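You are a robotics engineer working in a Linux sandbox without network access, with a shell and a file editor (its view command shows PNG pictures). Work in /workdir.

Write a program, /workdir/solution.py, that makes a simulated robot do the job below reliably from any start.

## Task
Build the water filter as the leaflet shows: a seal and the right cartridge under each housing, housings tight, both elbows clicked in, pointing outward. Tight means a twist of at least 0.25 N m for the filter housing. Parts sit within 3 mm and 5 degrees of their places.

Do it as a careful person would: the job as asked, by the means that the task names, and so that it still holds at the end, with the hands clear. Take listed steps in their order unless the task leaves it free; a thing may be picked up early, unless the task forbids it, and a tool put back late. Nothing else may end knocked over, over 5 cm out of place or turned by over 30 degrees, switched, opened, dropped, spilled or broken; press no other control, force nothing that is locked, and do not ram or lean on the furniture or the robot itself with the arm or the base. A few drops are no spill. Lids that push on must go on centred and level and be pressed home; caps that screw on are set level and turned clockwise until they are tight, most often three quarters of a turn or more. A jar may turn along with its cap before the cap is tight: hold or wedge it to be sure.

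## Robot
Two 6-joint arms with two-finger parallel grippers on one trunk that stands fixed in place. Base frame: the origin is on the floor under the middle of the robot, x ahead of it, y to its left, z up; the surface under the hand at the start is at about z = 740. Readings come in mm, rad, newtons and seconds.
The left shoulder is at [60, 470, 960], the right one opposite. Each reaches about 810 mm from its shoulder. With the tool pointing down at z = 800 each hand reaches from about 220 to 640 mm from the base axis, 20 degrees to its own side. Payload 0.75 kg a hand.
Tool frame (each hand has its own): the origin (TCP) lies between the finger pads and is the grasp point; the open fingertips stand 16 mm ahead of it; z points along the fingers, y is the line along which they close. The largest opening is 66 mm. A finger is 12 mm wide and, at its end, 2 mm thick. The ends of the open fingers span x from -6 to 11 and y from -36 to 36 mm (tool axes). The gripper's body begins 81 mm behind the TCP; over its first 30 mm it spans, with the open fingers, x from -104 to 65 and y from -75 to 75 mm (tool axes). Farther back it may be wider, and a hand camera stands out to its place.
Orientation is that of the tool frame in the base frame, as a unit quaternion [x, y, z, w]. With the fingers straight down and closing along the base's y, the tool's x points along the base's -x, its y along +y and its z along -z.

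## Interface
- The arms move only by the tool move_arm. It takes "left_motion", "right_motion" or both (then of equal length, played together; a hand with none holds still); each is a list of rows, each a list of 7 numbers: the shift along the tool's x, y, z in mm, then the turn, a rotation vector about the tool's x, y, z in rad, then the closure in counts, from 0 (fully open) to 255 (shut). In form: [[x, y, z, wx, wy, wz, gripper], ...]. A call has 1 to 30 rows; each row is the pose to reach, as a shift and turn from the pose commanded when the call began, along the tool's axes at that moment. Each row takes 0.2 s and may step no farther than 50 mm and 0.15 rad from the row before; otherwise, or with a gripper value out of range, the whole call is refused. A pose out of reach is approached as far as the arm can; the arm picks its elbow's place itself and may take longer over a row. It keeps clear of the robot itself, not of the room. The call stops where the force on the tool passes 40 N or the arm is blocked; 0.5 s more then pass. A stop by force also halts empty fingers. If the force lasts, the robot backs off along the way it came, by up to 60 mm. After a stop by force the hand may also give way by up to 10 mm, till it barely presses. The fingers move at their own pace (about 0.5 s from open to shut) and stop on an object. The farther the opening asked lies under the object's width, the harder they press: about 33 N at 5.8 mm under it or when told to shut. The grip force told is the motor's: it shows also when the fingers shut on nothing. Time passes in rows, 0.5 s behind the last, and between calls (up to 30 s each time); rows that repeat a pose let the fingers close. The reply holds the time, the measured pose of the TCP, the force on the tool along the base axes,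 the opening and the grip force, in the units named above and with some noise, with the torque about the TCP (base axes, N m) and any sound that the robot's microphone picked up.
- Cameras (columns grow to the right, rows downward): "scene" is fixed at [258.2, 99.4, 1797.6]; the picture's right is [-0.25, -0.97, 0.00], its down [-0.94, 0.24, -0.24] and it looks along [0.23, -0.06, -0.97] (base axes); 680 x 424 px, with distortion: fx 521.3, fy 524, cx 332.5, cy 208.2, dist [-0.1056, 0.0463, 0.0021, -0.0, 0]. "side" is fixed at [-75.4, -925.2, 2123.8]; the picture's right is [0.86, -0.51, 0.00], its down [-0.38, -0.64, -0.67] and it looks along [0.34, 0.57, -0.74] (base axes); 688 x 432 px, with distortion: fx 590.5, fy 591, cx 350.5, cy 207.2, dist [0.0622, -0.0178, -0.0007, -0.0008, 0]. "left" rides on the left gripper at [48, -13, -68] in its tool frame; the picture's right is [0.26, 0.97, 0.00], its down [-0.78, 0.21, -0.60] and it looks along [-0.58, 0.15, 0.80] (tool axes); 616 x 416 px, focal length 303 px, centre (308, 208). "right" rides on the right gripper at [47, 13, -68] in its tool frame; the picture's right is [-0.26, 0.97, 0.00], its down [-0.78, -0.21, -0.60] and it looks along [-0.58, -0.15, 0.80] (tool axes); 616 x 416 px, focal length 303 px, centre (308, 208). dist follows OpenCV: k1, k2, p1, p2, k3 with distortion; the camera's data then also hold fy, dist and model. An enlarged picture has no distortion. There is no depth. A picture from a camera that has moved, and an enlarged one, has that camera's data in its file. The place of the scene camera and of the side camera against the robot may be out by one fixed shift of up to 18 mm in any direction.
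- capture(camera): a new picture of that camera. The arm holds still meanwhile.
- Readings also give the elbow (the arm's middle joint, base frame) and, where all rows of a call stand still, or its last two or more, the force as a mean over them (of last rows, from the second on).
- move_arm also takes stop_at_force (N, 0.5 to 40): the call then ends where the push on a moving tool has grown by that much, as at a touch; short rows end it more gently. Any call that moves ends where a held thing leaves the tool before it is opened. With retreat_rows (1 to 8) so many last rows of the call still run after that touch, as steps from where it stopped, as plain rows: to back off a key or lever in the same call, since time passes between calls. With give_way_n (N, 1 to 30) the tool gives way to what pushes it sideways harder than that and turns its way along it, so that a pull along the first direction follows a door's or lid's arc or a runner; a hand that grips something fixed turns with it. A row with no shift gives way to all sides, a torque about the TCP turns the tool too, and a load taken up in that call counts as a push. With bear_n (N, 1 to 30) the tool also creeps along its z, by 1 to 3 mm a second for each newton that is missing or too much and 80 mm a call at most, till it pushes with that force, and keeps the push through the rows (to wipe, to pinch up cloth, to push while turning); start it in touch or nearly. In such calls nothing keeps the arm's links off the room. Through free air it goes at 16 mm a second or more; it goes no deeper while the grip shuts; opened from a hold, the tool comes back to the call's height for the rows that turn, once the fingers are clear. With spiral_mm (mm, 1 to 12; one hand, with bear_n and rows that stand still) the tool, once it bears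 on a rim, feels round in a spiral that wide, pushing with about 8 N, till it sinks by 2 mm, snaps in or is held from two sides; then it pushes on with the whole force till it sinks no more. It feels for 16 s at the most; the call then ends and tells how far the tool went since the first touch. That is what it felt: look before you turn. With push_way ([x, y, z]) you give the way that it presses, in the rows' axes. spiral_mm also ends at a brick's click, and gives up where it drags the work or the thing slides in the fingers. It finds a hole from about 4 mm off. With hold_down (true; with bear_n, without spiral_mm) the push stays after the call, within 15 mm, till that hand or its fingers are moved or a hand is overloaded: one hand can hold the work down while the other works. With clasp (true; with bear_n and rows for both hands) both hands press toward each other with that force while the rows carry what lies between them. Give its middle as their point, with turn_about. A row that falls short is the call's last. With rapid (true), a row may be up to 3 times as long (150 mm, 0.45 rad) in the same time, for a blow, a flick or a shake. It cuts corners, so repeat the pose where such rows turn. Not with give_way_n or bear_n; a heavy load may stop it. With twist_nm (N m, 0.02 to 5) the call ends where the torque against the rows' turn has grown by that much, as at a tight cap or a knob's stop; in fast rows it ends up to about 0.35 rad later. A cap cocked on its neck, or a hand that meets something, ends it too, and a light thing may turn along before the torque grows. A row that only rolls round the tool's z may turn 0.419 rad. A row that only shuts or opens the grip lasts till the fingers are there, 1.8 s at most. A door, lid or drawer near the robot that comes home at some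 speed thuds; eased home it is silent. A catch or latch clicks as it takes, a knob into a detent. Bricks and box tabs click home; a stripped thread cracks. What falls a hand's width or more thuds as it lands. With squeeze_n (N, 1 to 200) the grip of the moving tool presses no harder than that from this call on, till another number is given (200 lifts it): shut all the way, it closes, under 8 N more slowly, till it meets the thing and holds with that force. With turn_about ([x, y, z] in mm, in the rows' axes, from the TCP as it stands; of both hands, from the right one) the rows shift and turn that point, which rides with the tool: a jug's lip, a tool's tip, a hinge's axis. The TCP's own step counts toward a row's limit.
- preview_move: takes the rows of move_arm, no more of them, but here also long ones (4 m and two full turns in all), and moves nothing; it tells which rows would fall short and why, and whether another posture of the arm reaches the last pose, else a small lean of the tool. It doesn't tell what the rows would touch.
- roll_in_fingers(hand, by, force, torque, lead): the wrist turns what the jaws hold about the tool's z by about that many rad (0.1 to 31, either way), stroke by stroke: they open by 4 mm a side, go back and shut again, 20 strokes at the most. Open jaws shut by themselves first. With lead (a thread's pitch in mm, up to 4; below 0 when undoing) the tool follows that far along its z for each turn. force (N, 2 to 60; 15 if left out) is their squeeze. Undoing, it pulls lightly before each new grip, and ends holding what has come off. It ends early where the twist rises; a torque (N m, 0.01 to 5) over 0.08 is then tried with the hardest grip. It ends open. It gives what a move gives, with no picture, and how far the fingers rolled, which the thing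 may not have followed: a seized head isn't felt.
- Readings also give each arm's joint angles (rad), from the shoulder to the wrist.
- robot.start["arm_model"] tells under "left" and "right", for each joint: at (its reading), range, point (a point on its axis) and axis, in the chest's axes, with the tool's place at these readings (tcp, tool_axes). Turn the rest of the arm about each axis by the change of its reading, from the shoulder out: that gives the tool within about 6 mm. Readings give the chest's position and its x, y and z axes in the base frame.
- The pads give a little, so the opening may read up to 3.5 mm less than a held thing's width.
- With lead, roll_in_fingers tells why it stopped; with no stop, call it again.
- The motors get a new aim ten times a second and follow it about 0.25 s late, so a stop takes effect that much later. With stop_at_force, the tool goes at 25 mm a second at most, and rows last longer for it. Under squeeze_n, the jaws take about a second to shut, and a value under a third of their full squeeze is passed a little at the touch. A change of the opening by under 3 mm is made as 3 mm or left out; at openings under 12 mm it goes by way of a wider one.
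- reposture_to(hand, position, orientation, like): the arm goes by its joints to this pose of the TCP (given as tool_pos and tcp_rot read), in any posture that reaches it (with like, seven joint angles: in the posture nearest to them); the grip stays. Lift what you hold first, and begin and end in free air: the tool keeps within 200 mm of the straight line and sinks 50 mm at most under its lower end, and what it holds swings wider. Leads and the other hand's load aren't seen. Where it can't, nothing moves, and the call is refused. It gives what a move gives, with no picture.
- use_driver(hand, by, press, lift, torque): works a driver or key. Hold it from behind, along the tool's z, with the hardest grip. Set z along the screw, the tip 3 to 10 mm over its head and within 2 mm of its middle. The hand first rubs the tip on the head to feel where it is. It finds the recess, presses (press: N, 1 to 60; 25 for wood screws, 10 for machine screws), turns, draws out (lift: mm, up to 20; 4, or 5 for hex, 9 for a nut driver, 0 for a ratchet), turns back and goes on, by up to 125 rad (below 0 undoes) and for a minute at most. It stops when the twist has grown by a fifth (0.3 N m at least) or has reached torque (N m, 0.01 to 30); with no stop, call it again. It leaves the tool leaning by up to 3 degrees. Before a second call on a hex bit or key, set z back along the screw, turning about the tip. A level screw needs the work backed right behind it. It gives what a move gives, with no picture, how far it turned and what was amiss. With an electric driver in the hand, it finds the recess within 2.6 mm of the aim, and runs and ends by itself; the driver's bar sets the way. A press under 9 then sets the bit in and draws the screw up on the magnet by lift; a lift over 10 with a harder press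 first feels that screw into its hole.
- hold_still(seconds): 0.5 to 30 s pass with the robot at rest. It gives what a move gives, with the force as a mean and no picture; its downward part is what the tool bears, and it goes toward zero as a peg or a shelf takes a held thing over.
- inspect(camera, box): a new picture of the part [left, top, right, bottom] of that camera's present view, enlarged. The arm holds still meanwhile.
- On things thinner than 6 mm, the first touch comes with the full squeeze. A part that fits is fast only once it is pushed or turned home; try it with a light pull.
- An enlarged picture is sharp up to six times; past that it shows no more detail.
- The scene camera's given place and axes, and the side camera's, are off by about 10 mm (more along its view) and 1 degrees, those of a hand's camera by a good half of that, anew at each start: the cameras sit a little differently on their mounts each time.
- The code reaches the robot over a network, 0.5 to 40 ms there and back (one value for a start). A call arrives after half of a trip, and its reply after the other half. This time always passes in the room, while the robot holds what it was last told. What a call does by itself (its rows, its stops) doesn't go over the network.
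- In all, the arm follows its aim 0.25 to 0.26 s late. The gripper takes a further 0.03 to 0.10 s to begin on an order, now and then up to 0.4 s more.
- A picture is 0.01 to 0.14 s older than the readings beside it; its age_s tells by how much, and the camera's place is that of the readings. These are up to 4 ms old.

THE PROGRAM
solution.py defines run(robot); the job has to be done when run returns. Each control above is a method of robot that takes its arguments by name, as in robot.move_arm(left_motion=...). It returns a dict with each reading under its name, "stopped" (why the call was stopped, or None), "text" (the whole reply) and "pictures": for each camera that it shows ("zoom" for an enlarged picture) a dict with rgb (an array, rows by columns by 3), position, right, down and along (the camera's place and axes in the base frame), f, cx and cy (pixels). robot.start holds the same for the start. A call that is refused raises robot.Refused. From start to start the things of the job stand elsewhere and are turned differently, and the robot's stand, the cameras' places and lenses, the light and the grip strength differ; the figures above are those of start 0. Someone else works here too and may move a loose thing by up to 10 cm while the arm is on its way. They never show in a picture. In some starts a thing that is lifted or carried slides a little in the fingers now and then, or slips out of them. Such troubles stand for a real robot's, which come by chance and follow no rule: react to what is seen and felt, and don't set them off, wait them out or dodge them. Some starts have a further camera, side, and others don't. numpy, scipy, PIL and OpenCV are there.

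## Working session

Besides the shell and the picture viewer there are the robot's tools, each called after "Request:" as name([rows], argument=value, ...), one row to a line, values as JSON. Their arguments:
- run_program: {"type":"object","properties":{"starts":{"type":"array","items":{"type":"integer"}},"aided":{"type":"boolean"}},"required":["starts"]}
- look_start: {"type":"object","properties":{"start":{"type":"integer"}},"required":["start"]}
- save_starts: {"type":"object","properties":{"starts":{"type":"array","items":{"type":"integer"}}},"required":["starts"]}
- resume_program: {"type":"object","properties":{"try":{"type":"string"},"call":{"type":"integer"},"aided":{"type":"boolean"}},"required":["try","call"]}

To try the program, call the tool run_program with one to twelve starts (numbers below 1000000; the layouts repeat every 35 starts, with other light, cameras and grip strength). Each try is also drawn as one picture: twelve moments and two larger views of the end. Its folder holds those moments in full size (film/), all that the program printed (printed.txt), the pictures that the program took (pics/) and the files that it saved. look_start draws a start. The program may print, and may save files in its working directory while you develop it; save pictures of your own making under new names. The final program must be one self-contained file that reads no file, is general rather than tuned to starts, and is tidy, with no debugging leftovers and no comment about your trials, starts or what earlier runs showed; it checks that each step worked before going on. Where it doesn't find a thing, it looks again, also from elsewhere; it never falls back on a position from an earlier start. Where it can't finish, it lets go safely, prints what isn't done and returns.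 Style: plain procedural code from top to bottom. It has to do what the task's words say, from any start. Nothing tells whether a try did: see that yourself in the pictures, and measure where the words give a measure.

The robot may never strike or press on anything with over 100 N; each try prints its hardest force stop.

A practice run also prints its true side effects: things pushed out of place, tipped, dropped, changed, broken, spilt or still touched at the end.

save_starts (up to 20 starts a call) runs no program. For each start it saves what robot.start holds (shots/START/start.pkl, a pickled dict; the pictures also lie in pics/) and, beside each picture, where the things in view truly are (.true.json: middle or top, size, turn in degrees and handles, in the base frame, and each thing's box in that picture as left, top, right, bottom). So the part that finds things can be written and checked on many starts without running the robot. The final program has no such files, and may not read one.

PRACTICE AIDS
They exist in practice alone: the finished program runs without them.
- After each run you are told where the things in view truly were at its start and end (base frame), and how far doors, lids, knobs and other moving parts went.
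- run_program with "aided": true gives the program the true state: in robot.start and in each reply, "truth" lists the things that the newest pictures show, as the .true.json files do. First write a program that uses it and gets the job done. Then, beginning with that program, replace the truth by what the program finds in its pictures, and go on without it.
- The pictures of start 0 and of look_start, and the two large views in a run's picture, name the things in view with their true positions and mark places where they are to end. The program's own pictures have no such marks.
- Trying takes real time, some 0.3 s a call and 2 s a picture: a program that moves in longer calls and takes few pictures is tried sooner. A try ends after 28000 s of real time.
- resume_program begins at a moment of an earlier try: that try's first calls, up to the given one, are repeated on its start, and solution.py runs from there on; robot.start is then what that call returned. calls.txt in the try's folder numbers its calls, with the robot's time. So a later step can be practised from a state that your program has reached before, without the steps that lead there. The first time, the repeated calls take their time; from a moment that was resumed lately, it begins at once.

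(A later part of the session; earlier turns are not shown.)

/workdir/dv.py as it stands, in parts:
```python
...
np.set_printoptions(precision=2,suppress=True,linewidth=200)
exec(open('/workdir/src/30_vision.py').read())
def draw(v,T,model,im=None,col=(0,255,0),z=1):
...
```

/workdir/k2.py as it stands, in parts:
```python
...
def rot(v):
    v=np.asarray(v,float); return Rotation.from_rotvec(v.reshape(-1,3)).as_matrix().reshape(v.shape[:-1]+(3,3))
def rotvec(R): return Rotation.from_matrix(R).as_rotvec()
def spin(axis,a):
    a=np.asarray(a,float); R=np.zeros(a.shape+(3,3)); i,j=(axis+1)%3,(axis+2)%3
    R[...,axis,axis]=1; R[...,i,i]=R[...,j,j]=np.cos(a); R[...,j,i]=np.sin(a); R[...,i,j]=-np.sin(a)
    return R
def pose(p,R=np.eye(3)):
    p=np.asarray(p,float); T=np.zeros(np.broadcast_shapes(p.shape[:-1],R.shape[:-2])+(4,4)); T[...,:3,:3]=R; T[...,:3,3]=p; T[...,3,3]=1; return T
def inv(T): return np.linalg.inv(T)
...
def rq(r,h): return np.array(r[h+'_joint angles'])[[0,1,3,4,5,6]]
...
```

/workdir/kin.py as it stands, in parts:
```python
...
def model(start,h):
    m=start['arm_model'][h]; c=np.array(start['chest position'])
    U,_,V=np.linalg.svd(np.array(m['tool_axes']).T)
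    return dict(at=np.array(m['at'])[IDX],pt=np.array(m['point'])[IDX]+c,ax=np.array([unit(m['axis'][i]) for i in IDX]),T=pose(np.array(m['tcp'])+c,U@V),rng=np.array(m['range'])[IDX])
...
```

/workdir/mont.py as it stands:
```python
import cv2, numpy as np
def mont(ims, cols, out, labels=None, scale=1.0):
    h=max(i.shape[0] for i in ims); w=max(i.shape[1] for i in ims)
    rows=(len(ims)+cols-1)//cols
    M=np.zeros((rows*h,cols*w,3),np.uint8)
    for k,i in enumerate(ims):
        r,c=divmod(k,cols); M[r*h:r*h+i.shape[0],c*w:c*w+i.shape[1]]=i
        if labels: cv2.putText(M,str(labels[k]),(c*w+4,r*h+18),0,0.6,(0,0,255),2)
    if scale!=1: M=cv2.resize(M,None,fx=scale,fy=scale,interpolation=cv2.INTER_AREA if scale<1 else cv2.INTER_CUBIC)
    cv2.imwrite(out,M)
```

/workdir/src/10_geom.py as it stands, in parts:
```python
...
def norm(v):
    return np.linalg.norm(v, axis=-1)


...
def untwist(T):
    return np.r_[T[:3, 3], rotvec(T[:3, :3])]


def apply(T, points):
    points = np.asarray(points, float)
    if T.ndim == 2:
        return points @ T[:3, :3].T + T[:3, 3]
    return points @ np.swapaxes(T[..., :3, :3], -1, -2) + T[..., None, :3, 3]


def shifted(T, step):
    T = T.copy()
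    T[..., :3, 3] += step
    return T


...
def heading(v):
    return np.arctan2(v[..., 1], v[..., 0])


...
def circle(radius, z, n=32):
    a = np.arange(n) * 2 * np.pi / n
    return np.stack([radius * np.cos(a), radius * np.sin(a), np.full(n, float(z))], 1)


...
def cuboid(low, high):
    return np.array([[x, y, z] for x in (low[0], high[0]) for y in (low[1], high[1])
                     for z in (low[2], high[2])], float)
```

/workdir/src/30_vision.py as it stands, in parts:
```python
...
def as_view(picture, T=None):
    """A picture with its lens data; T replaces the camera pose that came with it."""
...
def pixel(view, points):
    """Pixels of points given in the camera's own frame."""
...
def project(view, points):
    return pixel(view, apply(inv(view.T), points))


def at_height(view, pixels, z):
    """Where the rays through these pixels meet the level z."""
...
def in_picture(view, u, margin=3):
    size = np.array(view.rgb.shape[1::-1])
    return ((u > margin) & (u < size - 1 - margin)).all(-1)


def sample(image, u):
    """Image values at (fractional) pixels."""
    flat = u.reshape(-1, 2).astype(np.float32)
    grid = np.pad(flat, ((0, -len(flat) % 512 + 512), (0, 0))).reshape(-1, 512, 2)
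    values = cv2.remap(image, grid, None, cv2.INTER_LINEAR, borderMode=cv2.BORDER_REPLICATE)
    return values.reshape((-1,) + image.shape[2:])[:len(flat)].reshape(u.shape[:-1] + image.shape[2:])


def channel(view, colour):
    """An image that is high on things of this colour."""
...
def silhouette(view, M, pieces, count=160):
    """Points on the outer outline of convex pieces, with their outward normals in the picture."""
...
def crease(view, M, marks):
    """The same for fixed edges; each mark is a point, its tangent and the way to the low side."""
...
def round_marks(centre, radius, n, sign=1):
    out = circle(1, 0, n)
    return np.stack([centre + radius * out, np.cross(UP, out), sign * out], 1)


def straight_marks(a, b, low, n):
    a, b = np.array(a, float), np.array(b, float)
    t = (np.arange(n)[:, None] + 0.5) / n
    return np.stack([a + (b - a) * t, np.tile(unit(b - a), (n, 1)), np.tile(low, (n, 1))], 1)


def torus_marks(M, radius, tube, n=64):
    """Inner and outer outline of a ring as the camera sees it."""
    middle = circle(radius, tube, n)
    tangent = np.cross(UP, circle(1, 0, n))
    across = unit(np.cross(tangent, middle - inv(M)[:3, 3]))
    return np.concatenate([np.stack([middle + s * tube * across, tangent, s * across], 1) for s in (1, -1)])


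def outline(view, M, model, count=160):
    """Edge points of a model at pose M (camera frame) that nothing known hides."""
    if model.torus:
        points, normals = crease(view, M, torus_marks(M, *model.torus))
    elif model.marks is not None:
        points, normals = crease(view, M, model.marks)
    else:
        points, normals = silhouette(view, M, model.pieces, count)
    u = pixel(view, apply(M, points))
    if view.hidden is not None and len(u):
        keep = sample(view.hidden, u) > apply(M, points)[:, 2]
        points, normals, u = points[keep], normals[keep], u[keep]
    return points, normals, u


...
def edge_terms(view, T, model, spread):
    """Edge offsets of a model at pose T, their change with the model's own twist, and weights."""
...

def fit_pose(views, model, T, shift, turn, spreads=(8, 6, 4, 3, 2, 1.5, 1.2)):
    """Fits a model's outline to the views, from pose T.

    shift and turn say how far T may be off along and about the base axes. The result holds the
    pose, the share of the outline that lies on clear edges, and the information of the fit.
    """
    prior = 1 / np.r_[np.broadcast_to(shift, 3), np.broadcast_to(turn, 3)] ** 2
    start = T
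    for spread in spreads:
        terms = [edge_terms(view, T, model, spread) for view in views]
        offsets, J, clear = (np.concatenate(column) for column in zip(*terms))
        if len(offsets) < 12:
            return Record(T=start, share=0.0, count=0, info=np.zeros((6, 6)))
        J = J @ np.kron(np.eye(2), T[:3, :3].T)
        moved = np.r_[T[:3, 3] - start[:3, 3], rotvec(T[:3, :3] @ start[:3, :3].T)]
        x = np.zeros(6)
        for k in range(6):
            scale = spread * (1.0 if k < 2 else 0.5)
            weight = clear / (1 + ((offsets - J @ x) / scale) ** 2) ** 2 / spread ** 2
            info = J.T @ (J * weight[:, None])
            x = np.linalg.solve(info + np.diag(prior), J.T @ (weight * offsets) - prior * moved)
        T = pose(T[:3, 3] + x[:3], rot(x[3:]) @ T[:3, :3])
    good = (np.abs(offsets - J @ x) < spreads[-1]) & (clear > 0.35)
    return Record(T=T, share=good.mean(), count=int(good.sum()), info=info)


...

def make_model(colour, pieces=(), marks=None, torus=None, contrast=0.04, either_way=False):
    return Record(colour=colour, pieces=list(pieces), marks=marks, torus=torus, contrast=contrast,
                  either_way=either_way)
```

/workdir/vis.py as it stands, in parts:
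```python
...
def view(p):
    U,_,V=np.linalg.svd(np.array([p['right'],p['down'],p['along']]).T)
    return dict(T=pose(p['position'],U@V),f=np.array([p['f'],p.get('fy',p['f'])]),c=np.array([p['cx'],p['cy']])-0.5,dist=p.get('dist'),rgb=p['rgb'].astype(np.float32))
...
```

```bash
cd /workdir
cat > src/20_arm.py <<'E'


# ---------------------------------------------------------------- arm model

SIDE = {"left": -1.0, "right": 1.0}
UPPER, FORE, HAND, CRANK = 305.853, 300.0, 199.744, 0.19595
JOINT_LOW = np.array([-2.9, -1.7, 0.45, -2.9, 0.33, -2.9])
JOINT_HIGH = np.array([2.9, 1.15, 2.9, 2.9, 2.08, 2.9])
GIVE = np.array([2.4, 2.4, 2.4, 0.0, 0.0, 0.0]) * 1e-3      # rad per N m
FRICTION = np.array([4.0, 10.0, 9.0, 2.0, 2.0, 5.5]) * 1e-3  # rad that a joint trails by
OPEN = 66.0
DOWN = np.diag([-1.0, 1.0, -1.0])


def shoulder(hand):
    return np.array([60.0, -470.0 * SIDE[hand], 960.0])


def chain(hand, q):
    """Tool pose, elbow, wrist centre and joint axes at the joint angles q."""
    s = SIDE[hand]
    waist = spin(2, s * q[..., 0])
    elbow = shoulder(hand) + UPPER * (waist @ spin(1, q[..., 1] + CRANK))[..., 2]
    forearm = waist @ spin(1, q[..., 1] + q[..., 2] - np.pi / 2)
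    wrist = elbow + FORE * forearm[..., 0]
    rolled = forearm @ spin(0, s * q[..., 3])
    R = rolled @ spin(1, q[..., 4]) @ spin(0, s * q[..., 5]) @ spin(1, np.pi / 2)
    axes = np.stack([s * waist[..., 2], waist[..., 1], waist[..., 1], s * forearm[..., 0],
                     rolled[..., 1], s * R[..., 2]], -2)
    return pose(wrist + HAND * R[..., 2], R), elbow, wrist, axes


def forward(hand, q):
    return chain(hand, q)[0]


def inverse(hand, T):
    """Joint angles for tool poses; a pose out of reach gives a straight arm."""
    s = SIDE[hand]
    wrist = T[..., :3, 3] - HAND * T[..., :3, 2] - shoulder(hand)
    bend = np.arccos(np.clip((norm(wrist) ** 2 - UPPER ** 2 - FORE ** 2) / (2 * UPPER * FORE), -1, 1))
    raised = np.arctan2(norm(wrist[..., :2]), wrist[..., 2])
    q2 = raised - np.arctan2(FORE * np.sin(bend), UPPER + FORE * np.cos(bend)) - CRANK
    q3 = bend + CRANK
    forearm = spin(2, heading(wrist)) @ spin(1, q2 + q3 - np.pi / 2)
    M = np.swapaxes(forearm, -1, -2) @ T[..., :3, :3] @ spin(1, -np.pi / 2)
    return np.stack([s * heading(wrist), q2, q3, s * np.arctan2(M[..., 1, 0], -M[..., 2, 0]),
                     np.arccos(np.clip(M[..., 0, 0], -1, 1)), s * np.arctan2(M[..., 0, 1], M[..., 0, 2])], -1)


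def slack(q):
    """How far the joints are from their nearest limit."""
    return np.minimum(q - JOINT_LOW, JOINT_HIGH - q).min(-1)


def jacobian(hand, q):
    T, elbow, wrist, axes = chain(hand, q)
    pivots = np.array([shoulder(hand), shoulder(hand), elbow, wrist, wrist, wrist])
    return np.vstack([np.cross(axes, T[:3, 3] - pivots).T, axes.T])


def weight_torque(hand, q):
    """Torque of the arm's own weight on each joint."""
    T, elbow, wrist, axes = chain(hand, q)
    base = shoulder(hand)
    masses = [(1, base + 0.7 * (elbow - base), 0.8), (2, elbow + 0.35 * (wrist - elbow), 0.35),
              (3, elbow + 0.85 * (wrist - elbow), 0.45), (4, wrist + 47 * T[:3, 2], 0.15),
              (5, apply(T, [-15, 0, -120]), 0.7)]
    pivots = [base, base, elbow, wrist, wrist, wrist]
    return np.array([axes[i] @ np.cross(sum(kg * (p - pivots[i]) for k, p, kg in masses if k >= i), -9.81e-3 * UP)
                     for i in range(6)])


def tool_axes(tilt, azimuth, roll=0.0):
    """Fingers down, tilted toward the azimuth; without roll the camera is on the lower side."""
    return spin(2, azimuth) @ spin(1, -np.asarray(tilt)) @ DOWN @ spin(2, roll)


def difference(A, B):
    """Shift and turn from pose B to pose A, in base axes."""
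    return np.r_[A[:3, 3] - B[:3, 3], rotvec(A[:3, :3] @ B[:3, :3].T)]


# ---------------------------------------------------------------- arm control

def read_arm(arm, reply):
    """Takes over a reply's readings; joint angles and tool pose are merged into one estimate."""
    q = np.array(reply[arm.hand + "_joint angles"])[[0, 1, 3, 4, 5, 6]]
    T = pose(reply[arm.hand + "_tool_pos"], Rotation.from_quat(reply[arm.hand + "_tcp_rot"]).as_matrix())
    weight = 1 / np.repeat([0.15, 0.0015], 3)
    A = np.vstack([jacobian(arm.hand, q) * weight[:, None], np.eye(6) / 0.0007])
    b = np.r_[difference(T, forward(arm.hand, q)) * weight, np.zeros(6)]
    arm.read = q + np.linalg.lstsq(A, b, rcond=None)[0]
    arm.width = reply[arm.hand + "_gripper_width"]


def make_arm(hand, start):
    arm = Record(hand=hand, offsets=np.zeros(6), way=np.zeros(6), trim=np.zeros(6), closure=0, held=None,
                 hold=None, mount=None, fingers=None)
    read_arm(arm, start)
    arm.aim = forward(hand, arm.read - GIVE * weight_torque(hand, arm.read))
    return arm


def joints(arm):
    return arm.read + arm.offsets


def tool(arm):
    return forward(arm.hand, joints(arm))


def send(job, arm, aims, **options):
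    """Plays commanded poses as rows; returns the reply."""
    rows = [[float(x) for x in untwist(inv(arm.aim) @ T)] + [arm.closure] for T in aims]
    reply = job.robot.move_arm(**{arm.hand + "_motion": rows}, **options)
    for each in job.arms.values():
        read_arm(each, reply)
    arm.aim = aims[-1]
    if reply["stopped"]:
        arm.aim, arm.way, arm.trim = forward(arm.hand, arm.read), np.zeros(6), np.zeros(6)
    return reply


def follow(job, arm, path, pace=1.0, rest=1, **options):
    """Leads the joints through the path's postures, allowing for sag and friction.

    Returns why the move was stopped, or None.
    """
    orders, before = [inverse(arm.hand, arm.aim)], joints(arm)
    for q in path:
        arm.way = np.where(np.abs(q - before) > 0.0008, np.sign(q - before), arm.way)
        order = q - arm.offsets - GIVE * weight_torque(arm.hand, q) + FRICTION * arm.way + arm.trim
        order[2] = max(order[2], CRANK + 0.03)
        probes = forward(arm.hand, np.linspace(orders[-1], order, 9))
        steps = np.abs([difference(b, a) for a, b in zip(probes, probes[1:])])
        count = int(8 * max(norm(steps[:, :3]).max() / 44, norm(steps[:, 3:]).max() / 0.135) / pace) + 1
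        orders += list(np.linspace(orders[-1], order, count + 1)[1:])
        before = q
    aims = list(forward(arm.hand, np.array(orders[1:])))
    for k in range(0, len(aims), 20):
        last = k + 20 >= len(aims)
        stopped = send(job, arm, aims[k:k + 20] + aims[-1:] * (rest * last), **options)["stopped"]
        if stopped:
            return stopped
    return None


def correct(arm, goal, free=None):
    """Folds what the tool is off its goal into the arm's trim, but not the part along free."""
    error = difference(goal, tool(arm)) * np.repeat([0.8, 0.3], 3)
    if free is not None:
        error[:3] -= free * (free @ error[:3])
    J = jacobian(arm.hand, joints(arm)) * np.repeat([1.0, 150.0], 3)[:, None]
    step = np.linalg.solve(J.T @ J + 15.0 ** 2 * np.eye(6), J.T @ (error * np.repeat([1.0, 150.0], 3)))
    arm.trim = np.clip(arm.trim + step, -0.025, 0.025)


def set_opening(job, arm, width, **options):
    """Moves the fingers to this opening while the arm stands still."""
    arm.closure = int(np.clip(round(255 * (1 - width / OPEN)), 0, 255))
    send(job, arm, [arm.aim] * 5, **options)
E
python - <<'E'
import re
s=open('/workdir/src/30_vision.py').read()
a=s.index('def fit_pose'); b=s.index('def make_model')
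new='''def doubt(T, frame, shift, turn):
    """Covariance of pose T that may be off by so much along and about the axes of a frame."""
    R = frame[:3, :3]
    lever = np.cross(R.T, T[:3, 3] - frame[:3, 3]).T
    A = np.block([[R, lever], [np.zeros((3, 3)), R]]) * np.r_[np.broadcast_to(shift, 3), np.broadcast_to(turn, 3)]
    return A @ A.T


def fit_pose(views, model, T, covariance, spreads=(8, 6, 4, 3, 2, 1.5, 1.2), prior=None):
    """Fits a model's outline to the views from pose T; it is drawn toward the prior pose (or T).

    The result holds the pose, the share of the outline that lies on clear edges, their count,
    and the information that the edges gave.
    """
    prior = T if prior is None else prior
    stiffness = np.linalg.inv(covariance)
    for spread in spreads:
        terms = [edge_terms(view, T, model, spread) for view in views]
        offsets, J, clear = (np.concatenate(column) for column in zip(*terms))
        if len(offsets) < 12:
            return Record(T=prior, share=0.0, count=0, info=np.zeros((6, 6)))
        J = J @ np.kron(np.eye(2), T[:3, :3].T)
        x = np.zeros(6)
        for k in range(6):
            scale = spread * (1.0 if k < 2 else 0.5)
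            weight = clear / (1 + ((offsets - J @ x) / scale) ** 2) ** 2 / spread ** 2
            info = J.T @ (J * weight[:, None])
            x = np.linalg.solve(info + stiffness, J.T @ (weight * offsets) - stiffness @ difference(T, prior))
        T = pose(T[:3, 3] + x[:3], rot(x[3:]) @ T[:3, :3])
    good = (np.abs(offsets - J @ x) < spreads[-1]) & (clear > 0.35)
    return Record(T=T, share=good.mean(), count=int(good.sum()), info=info)


def edge_field(view, model, blur):
    """Direction in which the model's channel falls, of length near 1 on clear edges."""
    key = (model.colour, model.contrast, blur)
    if key not in view.channels:
        image = cv2.GaussianBlur(channel(view, model.colour), (0, 0), blur)
        field = -np.dstack([cv2.Sobel(image, cv2.CV_32F, 1, 0), cv2.Sobel(image, cv2.CV_32F, 0, 1)]) / 8
        view.channels[key] = field / (norm(field)[..., None] + np.float32(model.contrast / blur))
    return view.channels[key]


def shift_scores(view, model, T, steps, blur, count=70):
    """How well the outline at pose T, shifted by each of the steps, lies on edges (0 to 1)."""
    M = inv(view.T) @ T
    points, normals, _ = outline(view, M, model, count)
    if len(points) < 12:
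        return np.zeros(len(steps))
    keep = np.linspace(0, len(points) - 1, min(count, len(points))).astype(int)
    seen = (apply(M, points[keep]) + (steps @ view.T[:3, :3])[:, None]).astype(np.float32)
    u = pixel(view, seen)
    match = (sample(edge_field(view, model, blur), u) * normals[keep]).sum(-1)
    match = (np.abs(match) if model.either_way else np.maximum(match, 0)) ** 3 * in_picture(view, u)
    if view.hidden is not None:
        match = np.where(sample(view.hidden, u) > seen[..., 2], match, 0.25)
    return match.mean(1)


def grid(reach, pitch, axes=np.eye(3)):
    """Steps that fill a box; reach is its half size along each of the axes (columns)."""
    lines = [np.arange(-(r // pitch), r // pitch + 1) * pitch for r in reach]
    return np.stack(np.meshgrid(*lines), -1).reshape(-1, 3) @ axes.T


def best_start(view, model, poses, steps, blur):
    """Of these poses, each shifted by every step, the one whose outline meets the most edges."""
    scores = np.array([shift_scores(view, model, T, steps, blur) for T in poses])
    i, j = np.unravel_index(scores.argmax(), scores.shape)
    return shifted(poses[i], steps[j])


'''
open('/workdir/src/30_vision.py','w').write(s[:a]+new+s[b:])
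E
python - <<'E'
import pickle,numpy as np,sys
sys.path.insert(0,'/workdir')
import os; os.chdir('/workdir')
from k2 import *
st=pickle.load(open('shots/0/start.pkl','rb'))
print(st['text'][:1500])
for s in (0,3,9,21):
  st=pickle.load(open(f'shots/{s}/start.pkl','rb'))
  for h in SIDE: print(h,st[h+'_tool_pos'],rq(st,h))
E
```

```text
time_s: 0.0
left_tool_pos: [336.8, 105.5, 998.3]
left_tcp_rot: [0.002, 1.0, 0.01, -0.007]
left_wrist_force: [0.0, -0.7, 0.6]
left_wrist_torque: [0.02, 0.01, -0.04]
left_gripper_width: 66.0
left_grasp_force: 0.1
left_joint angles: [0.922, 0.367, 0.0, 1.272, 0.0, 1.525, 0.916]
left_elbow: [159.0, 340.2, 1218.7]
right_tool_pos: [448.8, -328.3, 1030.1]
right_tcp_rot: [-0.002, 1.0, -0.003, -0.01]
right_wrist_force: [0.4, 0.1, 0.3]
right_wrist_torque: [0.01, -0.01, 0.01]
right_gripper_width: 66.0
right_grasp_force: 0.1
right_joint angles: [0.349, 0.201, 0.0, 1.412, 0.002, 1.55, 0.346]
right_elbow: [171.0, -430.2, 1242.1]
chest position: [0.0, -0.1, 959.8]
chest axes: [[1.0, 0.0, 0.0], [0.0, 1.0, 0.0], [0.0, 0.0, 1.0]]
left [336.8, 105.5, 998.3] [0.922 0.367 1.272 0.    1.525 0.916]
right [448.8, -328.3, 1030.1] [0.349 0.201 1.412 0.002 1.55  0.346]
left [374.0, 651.2, 1028.9] [-0.522  0.033  1.635 -0.002  1.501 -0.52 ]
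right [392.2, -336.7, 1010.7] [0.38  0.021 1.712 0.002 1.428 0.379]
left [329.7, 127.6, 1007.5] [ 0.904  0.283  1.367 -0.002  1.513  0.901]
right [309.5, -171.6, 1099.0] [0.874 0.126 1.281 0.002 1.754 0.869]
left [348.9, 44.6, 974.8] [0.974 0.604 0.962 0.002 1.602 0.965]
right [379.9, -254.3, 1041.7] [0.593 0.105 1.501 0.    1.559 0.588]
```

```bash
cd /workdir && python - <<'E'
s=open('/workdir/src/30_vision.py').read()
a=s.index('def shift_scores'); b=s.index('def make_model')
new='''def move_scores(view, model, T, moves, blur, count=70):
    """How well the outline at pose T, after each of the moves, lies on edges (0 to 1)."""
    points, normals, _ = outline(view, inv(view.T) @ T, model, count)
    if len(points) < 12:
        return np.zeros(len(moves))
    keep = np.linspace(0, len(points) - 1, min(count, len(points))).astype(int)
    seen = apply(inv(view.T) @ moves @ T, points[keep])
    u = pixel(view, seen)
    match = (sample(edge_field(view, model, blur), u) * normals[keep]).sum(-1)
    match = (np.abs(match) if model.either_way else np.maximum(match, 0)) ** 3 * in_picture(view, u)
    if view.hidden is not None:
        match = np.where(sample(view.hidden, u) > seen[..., 2], match, 0.25)
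    return match.mean(1)


def grid(reach, pitch):
    """Points that fill a box of these half sizes."""
    lines = [np.arange(-(r // p), r // p + 1) * p for r, p in zip(reach, np.broadcast_to(pitch, len(reach)))]
    return np.stack(np.meshgrid(*lines), -1).reshape(-1, len(reach))


def best_start(view, model, poses, moves, blur):
    """Of these poses, each after every one of the moves, the one whose outline meets the most edges."""
    scores = np.array([move_scores(view, model, T, moves, blur) for T in poses])
    i, j = np.unravel_index(scores.argmax(), scores.shape)
    return moves[j] @ poses[i]


'''
s=s[:a]+new+s[b:]
s=s.replace('''    if model.torus:
        points, normals = crease(view, M, torus_marks(M, *model.torus))
    elif model.marks is not None:
        points, normals = crease(view, M, model.marks)
    else:
        points, normals = silhouette(view, M, model.pieces, count)
''','''    edges = [silhouette(view, M, model.pieces, count)]
    if model.torus:
        edges.append(crease(view, M, torus_marks(M, *model.torus)))
    if model.marks is not None:
        edges.append(crease(view, M, model.marks))
    points, normals = (np.concatenate(column) for column in zip(*edges))
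''')
open('/workdir/src/30_vision.py','w').write(s)
E
cat > dv.py <<'E'
import sys,glob,pickle,json; sys.path.insert(0,'/workdir')
for _f in sorted(glob.glob('/workdir/src/*.py')): exec(compile(open(_f).read(),_f,'exec'))
from mont import mont
np.set_printoptions(precision=2,suppress=True,linewidth=200)
def bgr(v,z=1): return cv2.resize(np.ascontiguousarray(np.clip(v.rgb,0,255)[:,:,::-1]).astype(np.uint8),None,fx=z,fy=z,interpolation=cv2.INTER_CUBIC)
def draw(v,T,model,im=None,col=(0,255,0),z=1):
    if im is None: im=bgr(v,z)
    _,n,u=outline(v,inv(v.T)@T,model)
    for p in u: cv2.circle(im,tuple(np.round(((p+.5)*z-.5)*16).astype(int)),12,col,-1,cv2.LINE_AA,4)
    return im
def loadpic(f):
    p=json.load(open(f[:-4]+'.json')); p['rgb']=cv2.imread(f)[:,:,::-1]; return p
E
cat > solution.py <<'E'
import sys; sys.path.insert(0,'/workdir')
from dv import *
def run(robot):
    job=Record(robot=robot,arms={h:make_arm(h,robot.start) for h in SIDE}); log=[]
    for h,arm in job.arms.items():
        q=joints(arm); up=q-[0,.25,0,0,0,0]
        park=inverse(h,pose([200,-760*SIDE[h],1100],tool_axes(0,-1.0*SIDE[h])))
        assert slack(park)>0
        assert not follow(job,arm,[up,park])
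    p=robot.capture(camera='scene')['pictures']['scene']; v=as_view(p); log.append(p)
    for y in (-420,0,420):
        u=project(v,cuboid([230,y-290,780],[830,y+290,781])); H,W=v.rgb.shape[:2]
        box=np.clip(np.r_[u.min(0),u.max(0)],0,[W,H,W,H]).astype(int).tolist()
        log.append(robot.inspect(camera='scene',box=box)['pictures']['zoom'])
    pickle.dump(log,open('log.pkl','wb'))
E
python -c "
from dv import *
for h in SIDE: print(inverse(h,pose([200,-760*SIDE[h],1100],tool_axes(0,-1.0*SIDE[h]))))"
```

```text
[-1.12 -0.12  1.57 -0.    1.69 -0.12]
[-1.12 -0.12  1.57 -0.    1.69 -0.12]
```

Request:
run_program(starts=[0,2])

```text
start 0: the program ran to its end; ended at 10 s after 7 calls; force stops 0; side effects: none; picture: runs/009_start0/film.png
truly, at the start (base frame, mm): seal ring middle [608.0, -218.0, 760.0], turned -101.0 degrees; sediment cartridge middle [345.0, 411.0, 791.0], turned 98.0 degrees; seal ring middle [590.0, -307.0, 760.0], turned -101.0 degrees; carbon cartridge middle [299.0, 122.0, 791.0], turned 134.0 degrees; seal ring middle [661.0, -274.0, 760.0], turned -101.0 degrees; softener cartridge middle [462.0, 309.0, 791.0], turned 166.0 degrees; filter housing middle [585.0, 73.0, 769.0], turned 110.0 degrees; filter housing middle [566.0, 261.0, 811.0], turned -72.0 degrees; filter housing middle [584.0, 397.0, 769.0], turned -106.0 degrees; red elbow middle [475.0, -287.0, 749.0], turned -68.0 degrees; blue elbow middle [454.0, -206.0, 750.0], turned 124.0 degrees; parts board middle [625.0, -300.0, 750.0], turned -101.0 degrees; leaflet middle [754.0, 63.0, 873.0], turned -88.0 degrees
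truly, at the end (base frame, mm): seal ring middle [608.0, -218.0, 760.0], turned -101.0 degrees; sediment cartridge middle [345.0, 411.0, 791.0], turned 98.0 degrees; seal ring middle [590.0, -307.0, 760.0], turned -101.0 degrees; carbon cartridge middle [299.0, 122.0, 791.0], turned 134.0 degrees; seal ring middle [661.0, -274.0, 760.0], turned -101.0 degrees; softener cartridge middle [462.0, 309.0, 791.0], turned 166.0 degrees; filter housing middle [585.0, 73.0, 769.0], turned 110.0 degrees; filter housing middle [566.0, 261.0, 811.0], turned -72.0 degrees; filter housing middle [584.0, 397.0, 769.0], turned -106.0 degrees; red elbow middle [475.0, -287.0, 749.0], turned -68.0 degrees; blue elbow middle [454.0, -206.0, 750.0], turned 124.0 degrees

start 2: the program ran to its end; ended at 9 s after 7 calls; force stops 0; side effects: none; picture: runs/009_start2/film.png
truly, at the start (base frame, mm): seal ring middle [518.0, -154.0, 760.0], turned -95.0 degrees; sediment cartridge middle [414.0, 430.0, 791.0], turned -160.0 degrees; seal ring middle [511.0, -244.0, 760.0], turned -95.0 degrees; carbon cartridge middle [447.0, 352.0, 791.0], turned 170.0 degrees; seal ring middle [577.0, -204.0, 760.0], turned -95.0 degrees; softener cartridge middle [540.0, 444.0, 791.0], turned -165.0 degrees; filter housing middle [586.0, 123.0, 769.0], turned -67.0 degrees; filter housing middle [620.0, 389.0, 811.0], turned -95.0 degrees; filter housing middle [689.0, 386.0, 769.0], turned -65.0 degrees; red elbow middle [384.0, -290.0, 749.0], turned 143.0 degrees; blue elbow middle [519.0, -392.0, 749.0], turned -69.0 degrees
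truly, at the end (base frame, mm): seal ring middle [518.0, -154.0, 760.0], turned -95.0 degrees; sediment cartridge middle [414.0, 430.0, 791.0], turned -160.0 degrees; seal ring middle [511.0, -244.0, 760.0], turned -95.0 degrees; carbon cartridge middle [447.0, 352.0, 791.0], turned 170.0 degrees; seal ring middle [577.0, -204.0, 760.0], turned -95.0 degrees; softener cartridge middle [540.0, 444.0, 791.0], turned -165.0 degrees; filter housing middle [586.0, 123.0, 769.0], turned -67.0 degrees; filter housing middle [620.0, 389.0, 811.0], turned -95.0 degrees; filter housing middle [689.0, 386.0, 769.0], turned -65.0 degrees; red elbow middle [384.0, -290.0, 749.0], turned 143.0 degrees; blue elbow middle [519.0, -392.0, 749.0], turned -69.0 degrees
```

```bash
cd /workdir && python - <<'E'
from dv import *
I=[]
for s in (0,2):
    L=pickle.load(open(f'runs/009_start{s}/log.pkl','rb')); I+=[bgr(as_view(p)) for p in L]; print([p['rgb'].shape for p in L],[p['f'] for p in L])
mont(I,4,'v/a.png',scale=0.72)
E
ls runs/009_start0/film
```

```text
[(424, 680, 3), (423, 680, 3), (423, 680, 3), (423, 680, 3)] [521.3, 659.4, 629.2, 607.3]
[(424, 680, 3), (423, 680, 3), (423, 680, 3), (423, 680, 3)] [521.3, 732.3, 661.8, 665.5]
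00_0s.png
01_0s.png
02_6s.png
03_6s.png
04_6s.png
05_6s.png
06_10s.png
07_10s.png
08_10s.png
09_10s.png
10_10s.png
11_10s.png
```

View /workdir/v/a.png

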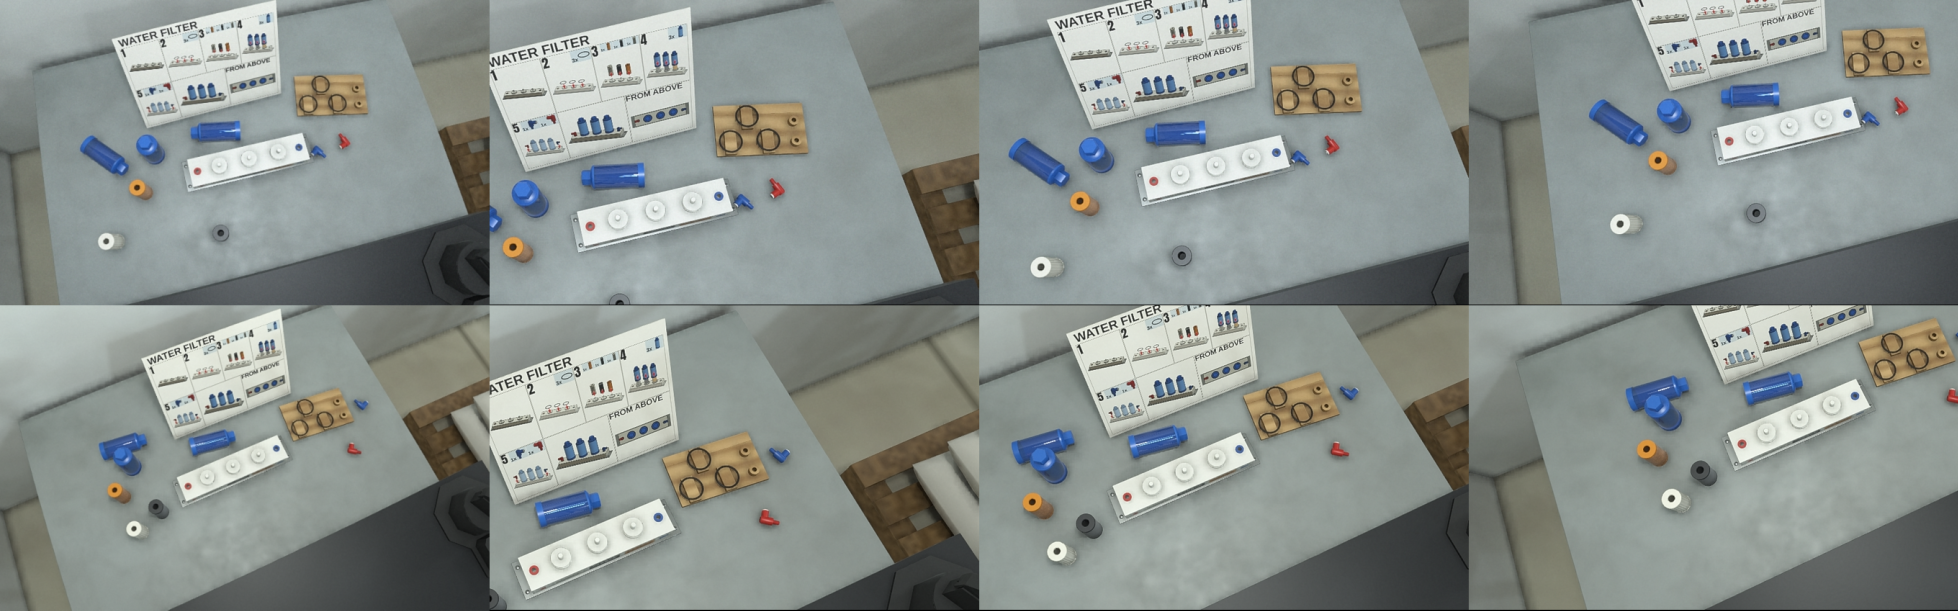

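View /workdir/runs/009_start2/film.png

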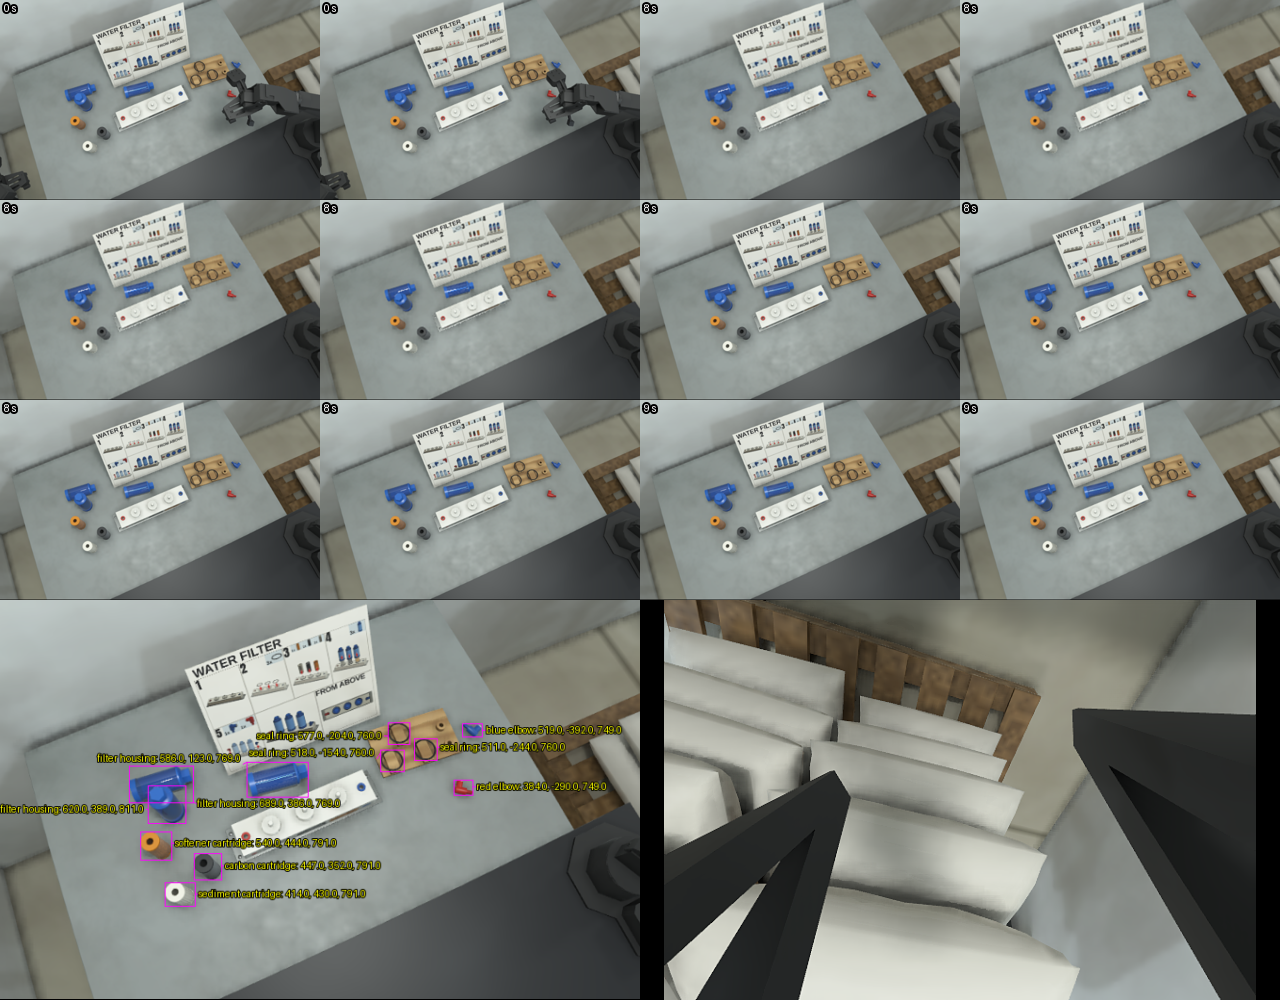

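```bash
cd /workdir && cat > src/35_pictures.py <<'E'


# ---------------------------------------------------------------- taking pictures

TABLE = 740.0
WORK_AREA = cuboid([200, -700, TABLE], [860, 700, TABLE + 60])


def enlarge(job, camera, box, T=None):
    """An enlarged view of a box (left, top, right, bottom) of a camera's picture."""
    height, width = job.robot.start["pictures"][camera]["rgb"].shape[:2]
    box = np.clip(np.round(box), 0, [width, height, width, height]).astype(int)
    return as_view(job.robot.inspect(camera=camera, box=box.tolist())["pictures"]["zoom"], T)


def table_view(job):
    """The work area as the scene camera sees it, stitched from enlarged pictures."""
    whole = as_view(job.robot.start["pictures"]["scene"], job.scene)
    size = np.array(whole.rgb.shape[1::-1])
    corners = np.clip(project(whole, WORK_AREA), 0, size)
    low, span = corners.min(0), np.ptp(corners, axis=0)
    scale = norm(whole.T[:3, 3] - WORK_AREA.mean(0)) / whole.f[0] / 1.35
    counts = np.ceil(span * scale / size - 0.15).astype(int)
    tile = span / counts
    tiles = [enlarge(job, "scene", np.r_[low + tile * k - 8, low + tile * k + tile + 8], whole.T)
             for k in np.ndindex(*counts)]
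    f = whole.f[0] * scale
    first = np.min([-t.centre / t.f for t in tiles], 0) * f
    last = np.max([(t.rgb.shape[1::-1] - t.centre) / t.f for t in tiles], 0) * f
    rgb = np.empty(tuple((last - first).astype(int)[::-1]) + (3,), np.float32)
    rgb[:] = np.median(tiles[0].rgb, (0, 1))
    for t in tiles:
        warp = np.c_[np.diag(f / t.f), -t.centre * f / t.f - first]
        cv2.warpAffine(t.rgb, warp, rgb.shape[1::-1], rgb, cv2.INTER_LINEAR, cv2.BORDER_TRANSPARENT)
    return Record(T=whole.T, f=np.array([f, f]), centre=-first, dist=None, rgb=rgb, channels={}, hidden=None)
E
cat > solution.py <<'E'
import sys; sys.path.insert(0,'/workdir')
from dv import *
def run(robot):
    job=Record(robot=robot,arms={h:make_arm(h,robot.start) for h in SIDE},scene=None)
    for h,arm in job.arms.items():
        q=joints(arm); up=q-[0,.25,0,0,0,0]
        park=inverse(h,pose([270,-620*SIDE[h],1100],tool_axes(0,-0.6*SIDE[h])))
        assert slack(park)>0
        assert not follow(job,arm,[up,park])
    v=table_view(job); v.rgb=v.rgb.astype(np.uint8); print(v.rgb.shape)
    pickle.dump(v,open('tv.pkl','wb'))
E
python -c "
from dv import *
for h in SIDE: print(inverse(h,pose([270,-620*SIDE[h],1100],tool_axes(0,-0.6*SIDE[h]))))"
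```

```text
[-0.62 -0.33  1.78 -0.    1.69 -0.02]
[-0.62 -0.33  1.78 -0.    1.69 -0.02]
```

Request:
run_program(starts=[0,25])

```text
start 0: the program ran to its end; ended at 8 s after 6 calls; force stops 0; side effects: none; picture: runs/010_start0/film.png
truly, at the start (base frame, mm): seal ring middle [608.0, -218.0, 760.0], turned -101.0 degrees; sediment cartridge middle [345.0, 411.0, 791.0], turned 98.0 degrees; seal ring middle [590.0, -307.0, 760.0], turned -101.0 degrees; carbon cartridge middle [299.0, 122.0, 791.0], turned 134.0 degrees; seal ring middle [661.0, -274.0, 760.0], turned -101.0 degrees; softener cartridge middle [462.0, 309.0, 791.0], turned 166.0 degrees; filter housing middle [585.0, 73.0, 769.0], turned 110.0 degrees; filter housing middle [566.0, 261.0, 811.0], turned -72.0 degrees; filter housing middle [584.0, 397.0, 769.0], turned -106.0 degrees; red elbow middle [475.0, -287.0, 749.0], turned -68.0 degrees; blue elbow middle [454.0, -206.0, 750.0], turned 124.0 degrees; parts board middle [625.0, -300.0, 750.0], turned -101.0 degrees; leaflet middle [754.0, 63.0, 873.0], turned -88.0 degrees
truly, at the end (base frame, mm): seal ring middle [608.0, -218.0, 760.0], turned -101.0 degrees; sediment cartridge middle [345.0, 411.0, 791.0], turned 98.0 degrees; seal ring middle [590.0, -307.0, 760.0], turned -101.0 degrees; carbon cartridge middle [299.0, 122.0, 791.0], turned 134.0 degrees; seal ring middle [661.0, -274.0, 760.0], turned -101.0 degrees; softener cartridge middle [462.0, 309.0, 791.0], turned 166.0 degrees; filter housing middle [585.0, 73.0, 769.0], turned 110.0 degrees; filter housing middle [566.0, 261.0, 811.0], turned -72.0 degrees; filter housing middle [584.0, 397.0, 769.0], turned -106.0 degrees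; red elbow middle [475.0, -287.0, 749.0], turned -68.0 degrees; blue elbow middle [454.0, -206.0, 750.0], turned 124.0 degrees
(673, 1093, 3)

start 25: the program ran to its end; ended at 5 s after 6 calls; force stops 0; side effects: none; picture: runs/010_start25/film.png
truly, at the start (base frame, mm): seal ring middle [542.0, -387.0, 760.0], turned -89.0 degrees; sediment cartridge middle [513.0, 263.0, 791.0], turned -118.0 degrees; seal ring middle [544.0, -476.0, 760.0], turned -89.0 degrees; carbon cartridge middle [287.0, 54.0, 791.0], turned 16.0 degrees; seal ring middle [606.0, -430.0, 760.0], turned -89.0 degrees; softener cartridge middle [424.0, 245.0, 791.0], turned -25.0 degrees; filter housing middle [615.0, -112.0, 769.0], turned 98.0 degrees; filter housing middle [655.0, 124.0, 811.0], turned -66.0 degrees; filter housing middle [639.0, 293.0, 811.0], turned -111.0 degrees; red elbow middle [398.0, -532.0, 749.0], turned 136.0 degrees; blue elbow middle [395.0, -391.0, 749.0], turned -75.0 degrees; parts board middle [577.0, -463.0, 750.0], turned -89.0 degrees
truly, at the end (base frame, mm): seal ring middle [542.0, -387.0, 760.0], turned -89.0 degrees; sediment cartridge middle [513.0, 263.0, 791.0], turned -118.0 degrees; seal ring middle [544.0, -476.0, 760.0], turned -89.0 degrees; carbon cartridge middle [287.0, 54.0, 791.0], turned 16.0 degrees; seal ring middle [606.0, -430.0, 760.0], turned -89.0 degrees; softener cartridge middle [424.0, 245.0, 791.0], turned -25.0 degrees; filter housing middle [615.0, -112.0, 769.0], turned 98.0 degrees; filter housing middle [655.0, 124.0, 811.0], turned -66.0 degrees; filter housing middle [639.0, 293.0, 811.0], turned -111.0 degrees; red elbow middle [398.0, -532.0, 749.0], turned 136.0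 degrees; blue elbow middle [395.0, -391.0, 749.0], turned -75.0 degrees
(648, 1174, 3)
```

```bash
cd /workdir && python - <<'E'
from dv import *
mont([bgr(pickle.load(open(f,'rb'))) for f in sorted(glob.glob('runs/010_start*/tv.pkl'))],2,'v/a.png',scale=0.7)
E
```

```text
(no output)
```

View /workdir/v/a.png

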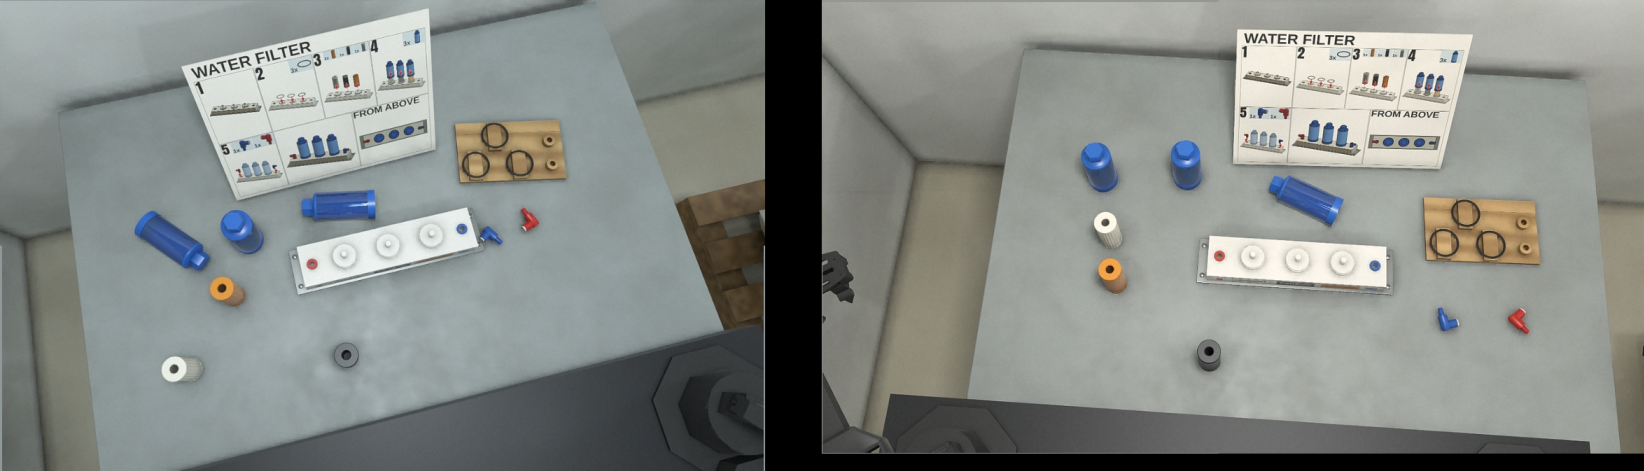

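```bash
cd /workdir && cat > src/40_things.py <<'E'


# ---------------------------------------------------------------- shapes of the things

DECK = 40.0                      # height of the manifold's top over the table
PITCH, PORT = 85.0, 148.0        # bosses and ports along the manifold
BOSS, SPIGOT = 12.0, 30.0        # their heights over the manifold's top

MANIFOLD = make_model("white", marks=np.concatenate(
    [straight_marks([s * 40.1, -170, 0], [s * 40.1, 170, 0], [s, 0, 0], 70) for s in (-1, 1)]
    + [straight_marks([-40, s * 170, 0], [40, s * 170, 0], [0, s, 0], 24) for s in (-1, 1)]
    + [round_marks([0, s * PORT, 1.4], 10.35, 20, -1) for s in (-1, 1)]
    + [round_marks([0, s * PITCH, BOSS + 0.2], 21.5, 30) for s in (-1, 0, 1)]
    + [round_marks([0, s * PITCH, SPIGOT], 4.95, 10) for s in (-1, 0, 1)]))
E
python - <<'E'
from dv import *
v=pickle.load(open('runs/010_start0/tv.pkl','rb')); v.rgb=v.rgb.astype(np.float32)
T=best_start(v,MANIFOLD,[pose([490,0,780],spin(2,a)) for a in(-.03,0,.03)],pose(grid([90,170,0],4)),2)
r=fit_pose([v],MANIFOLD,T,doubt(T,v.T,15,.015),(4,3,2,1.5,1.2,1.2)); print(r.T,r.share)
v.T=pose([479.3,1.6,780])@inv(r.T)@v.T
print(at_height(v,np.array([[182,67],[429,9]])/.7,1005),at_height(v,np.array([[436,150],[237,199]])/.7,741),at_height(v,np.array([[456,122],[559,119],[566,179],[458,182]])/.7,748))
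L=pickle.load(open('runs/008_start0/log.pkl','rb'))
mont([cv2.resize(L[k][2]['rgb'][:,:,::-1],(900,600),interpolation=cv2.INTER_CUBIC) for k in (10,26,32,33)],2,'v/a.png')
E
```

```text
[[  1.     0.01  -0.01 474.65]
 [ -0.01   1.    -0.01  16.89]
 [  0.01   0.01   1.   760.35]
 [  0.     0.     0.     1.  ]] 1.0
[[ 801.    273.22 1005.  ]
 [ 812.68 -145.69 1005.  ]] [[ 662.58 -149.26  741.  ]
 [ 653.74  271.47  741.  ]] [[ 710.75 -204.8   748.  ]
 [ 667.21 -417.23  748.  ]
 [ 537.29 -389.78  748.  ]
 [ 582.38 -173.21  748.  ]]
```

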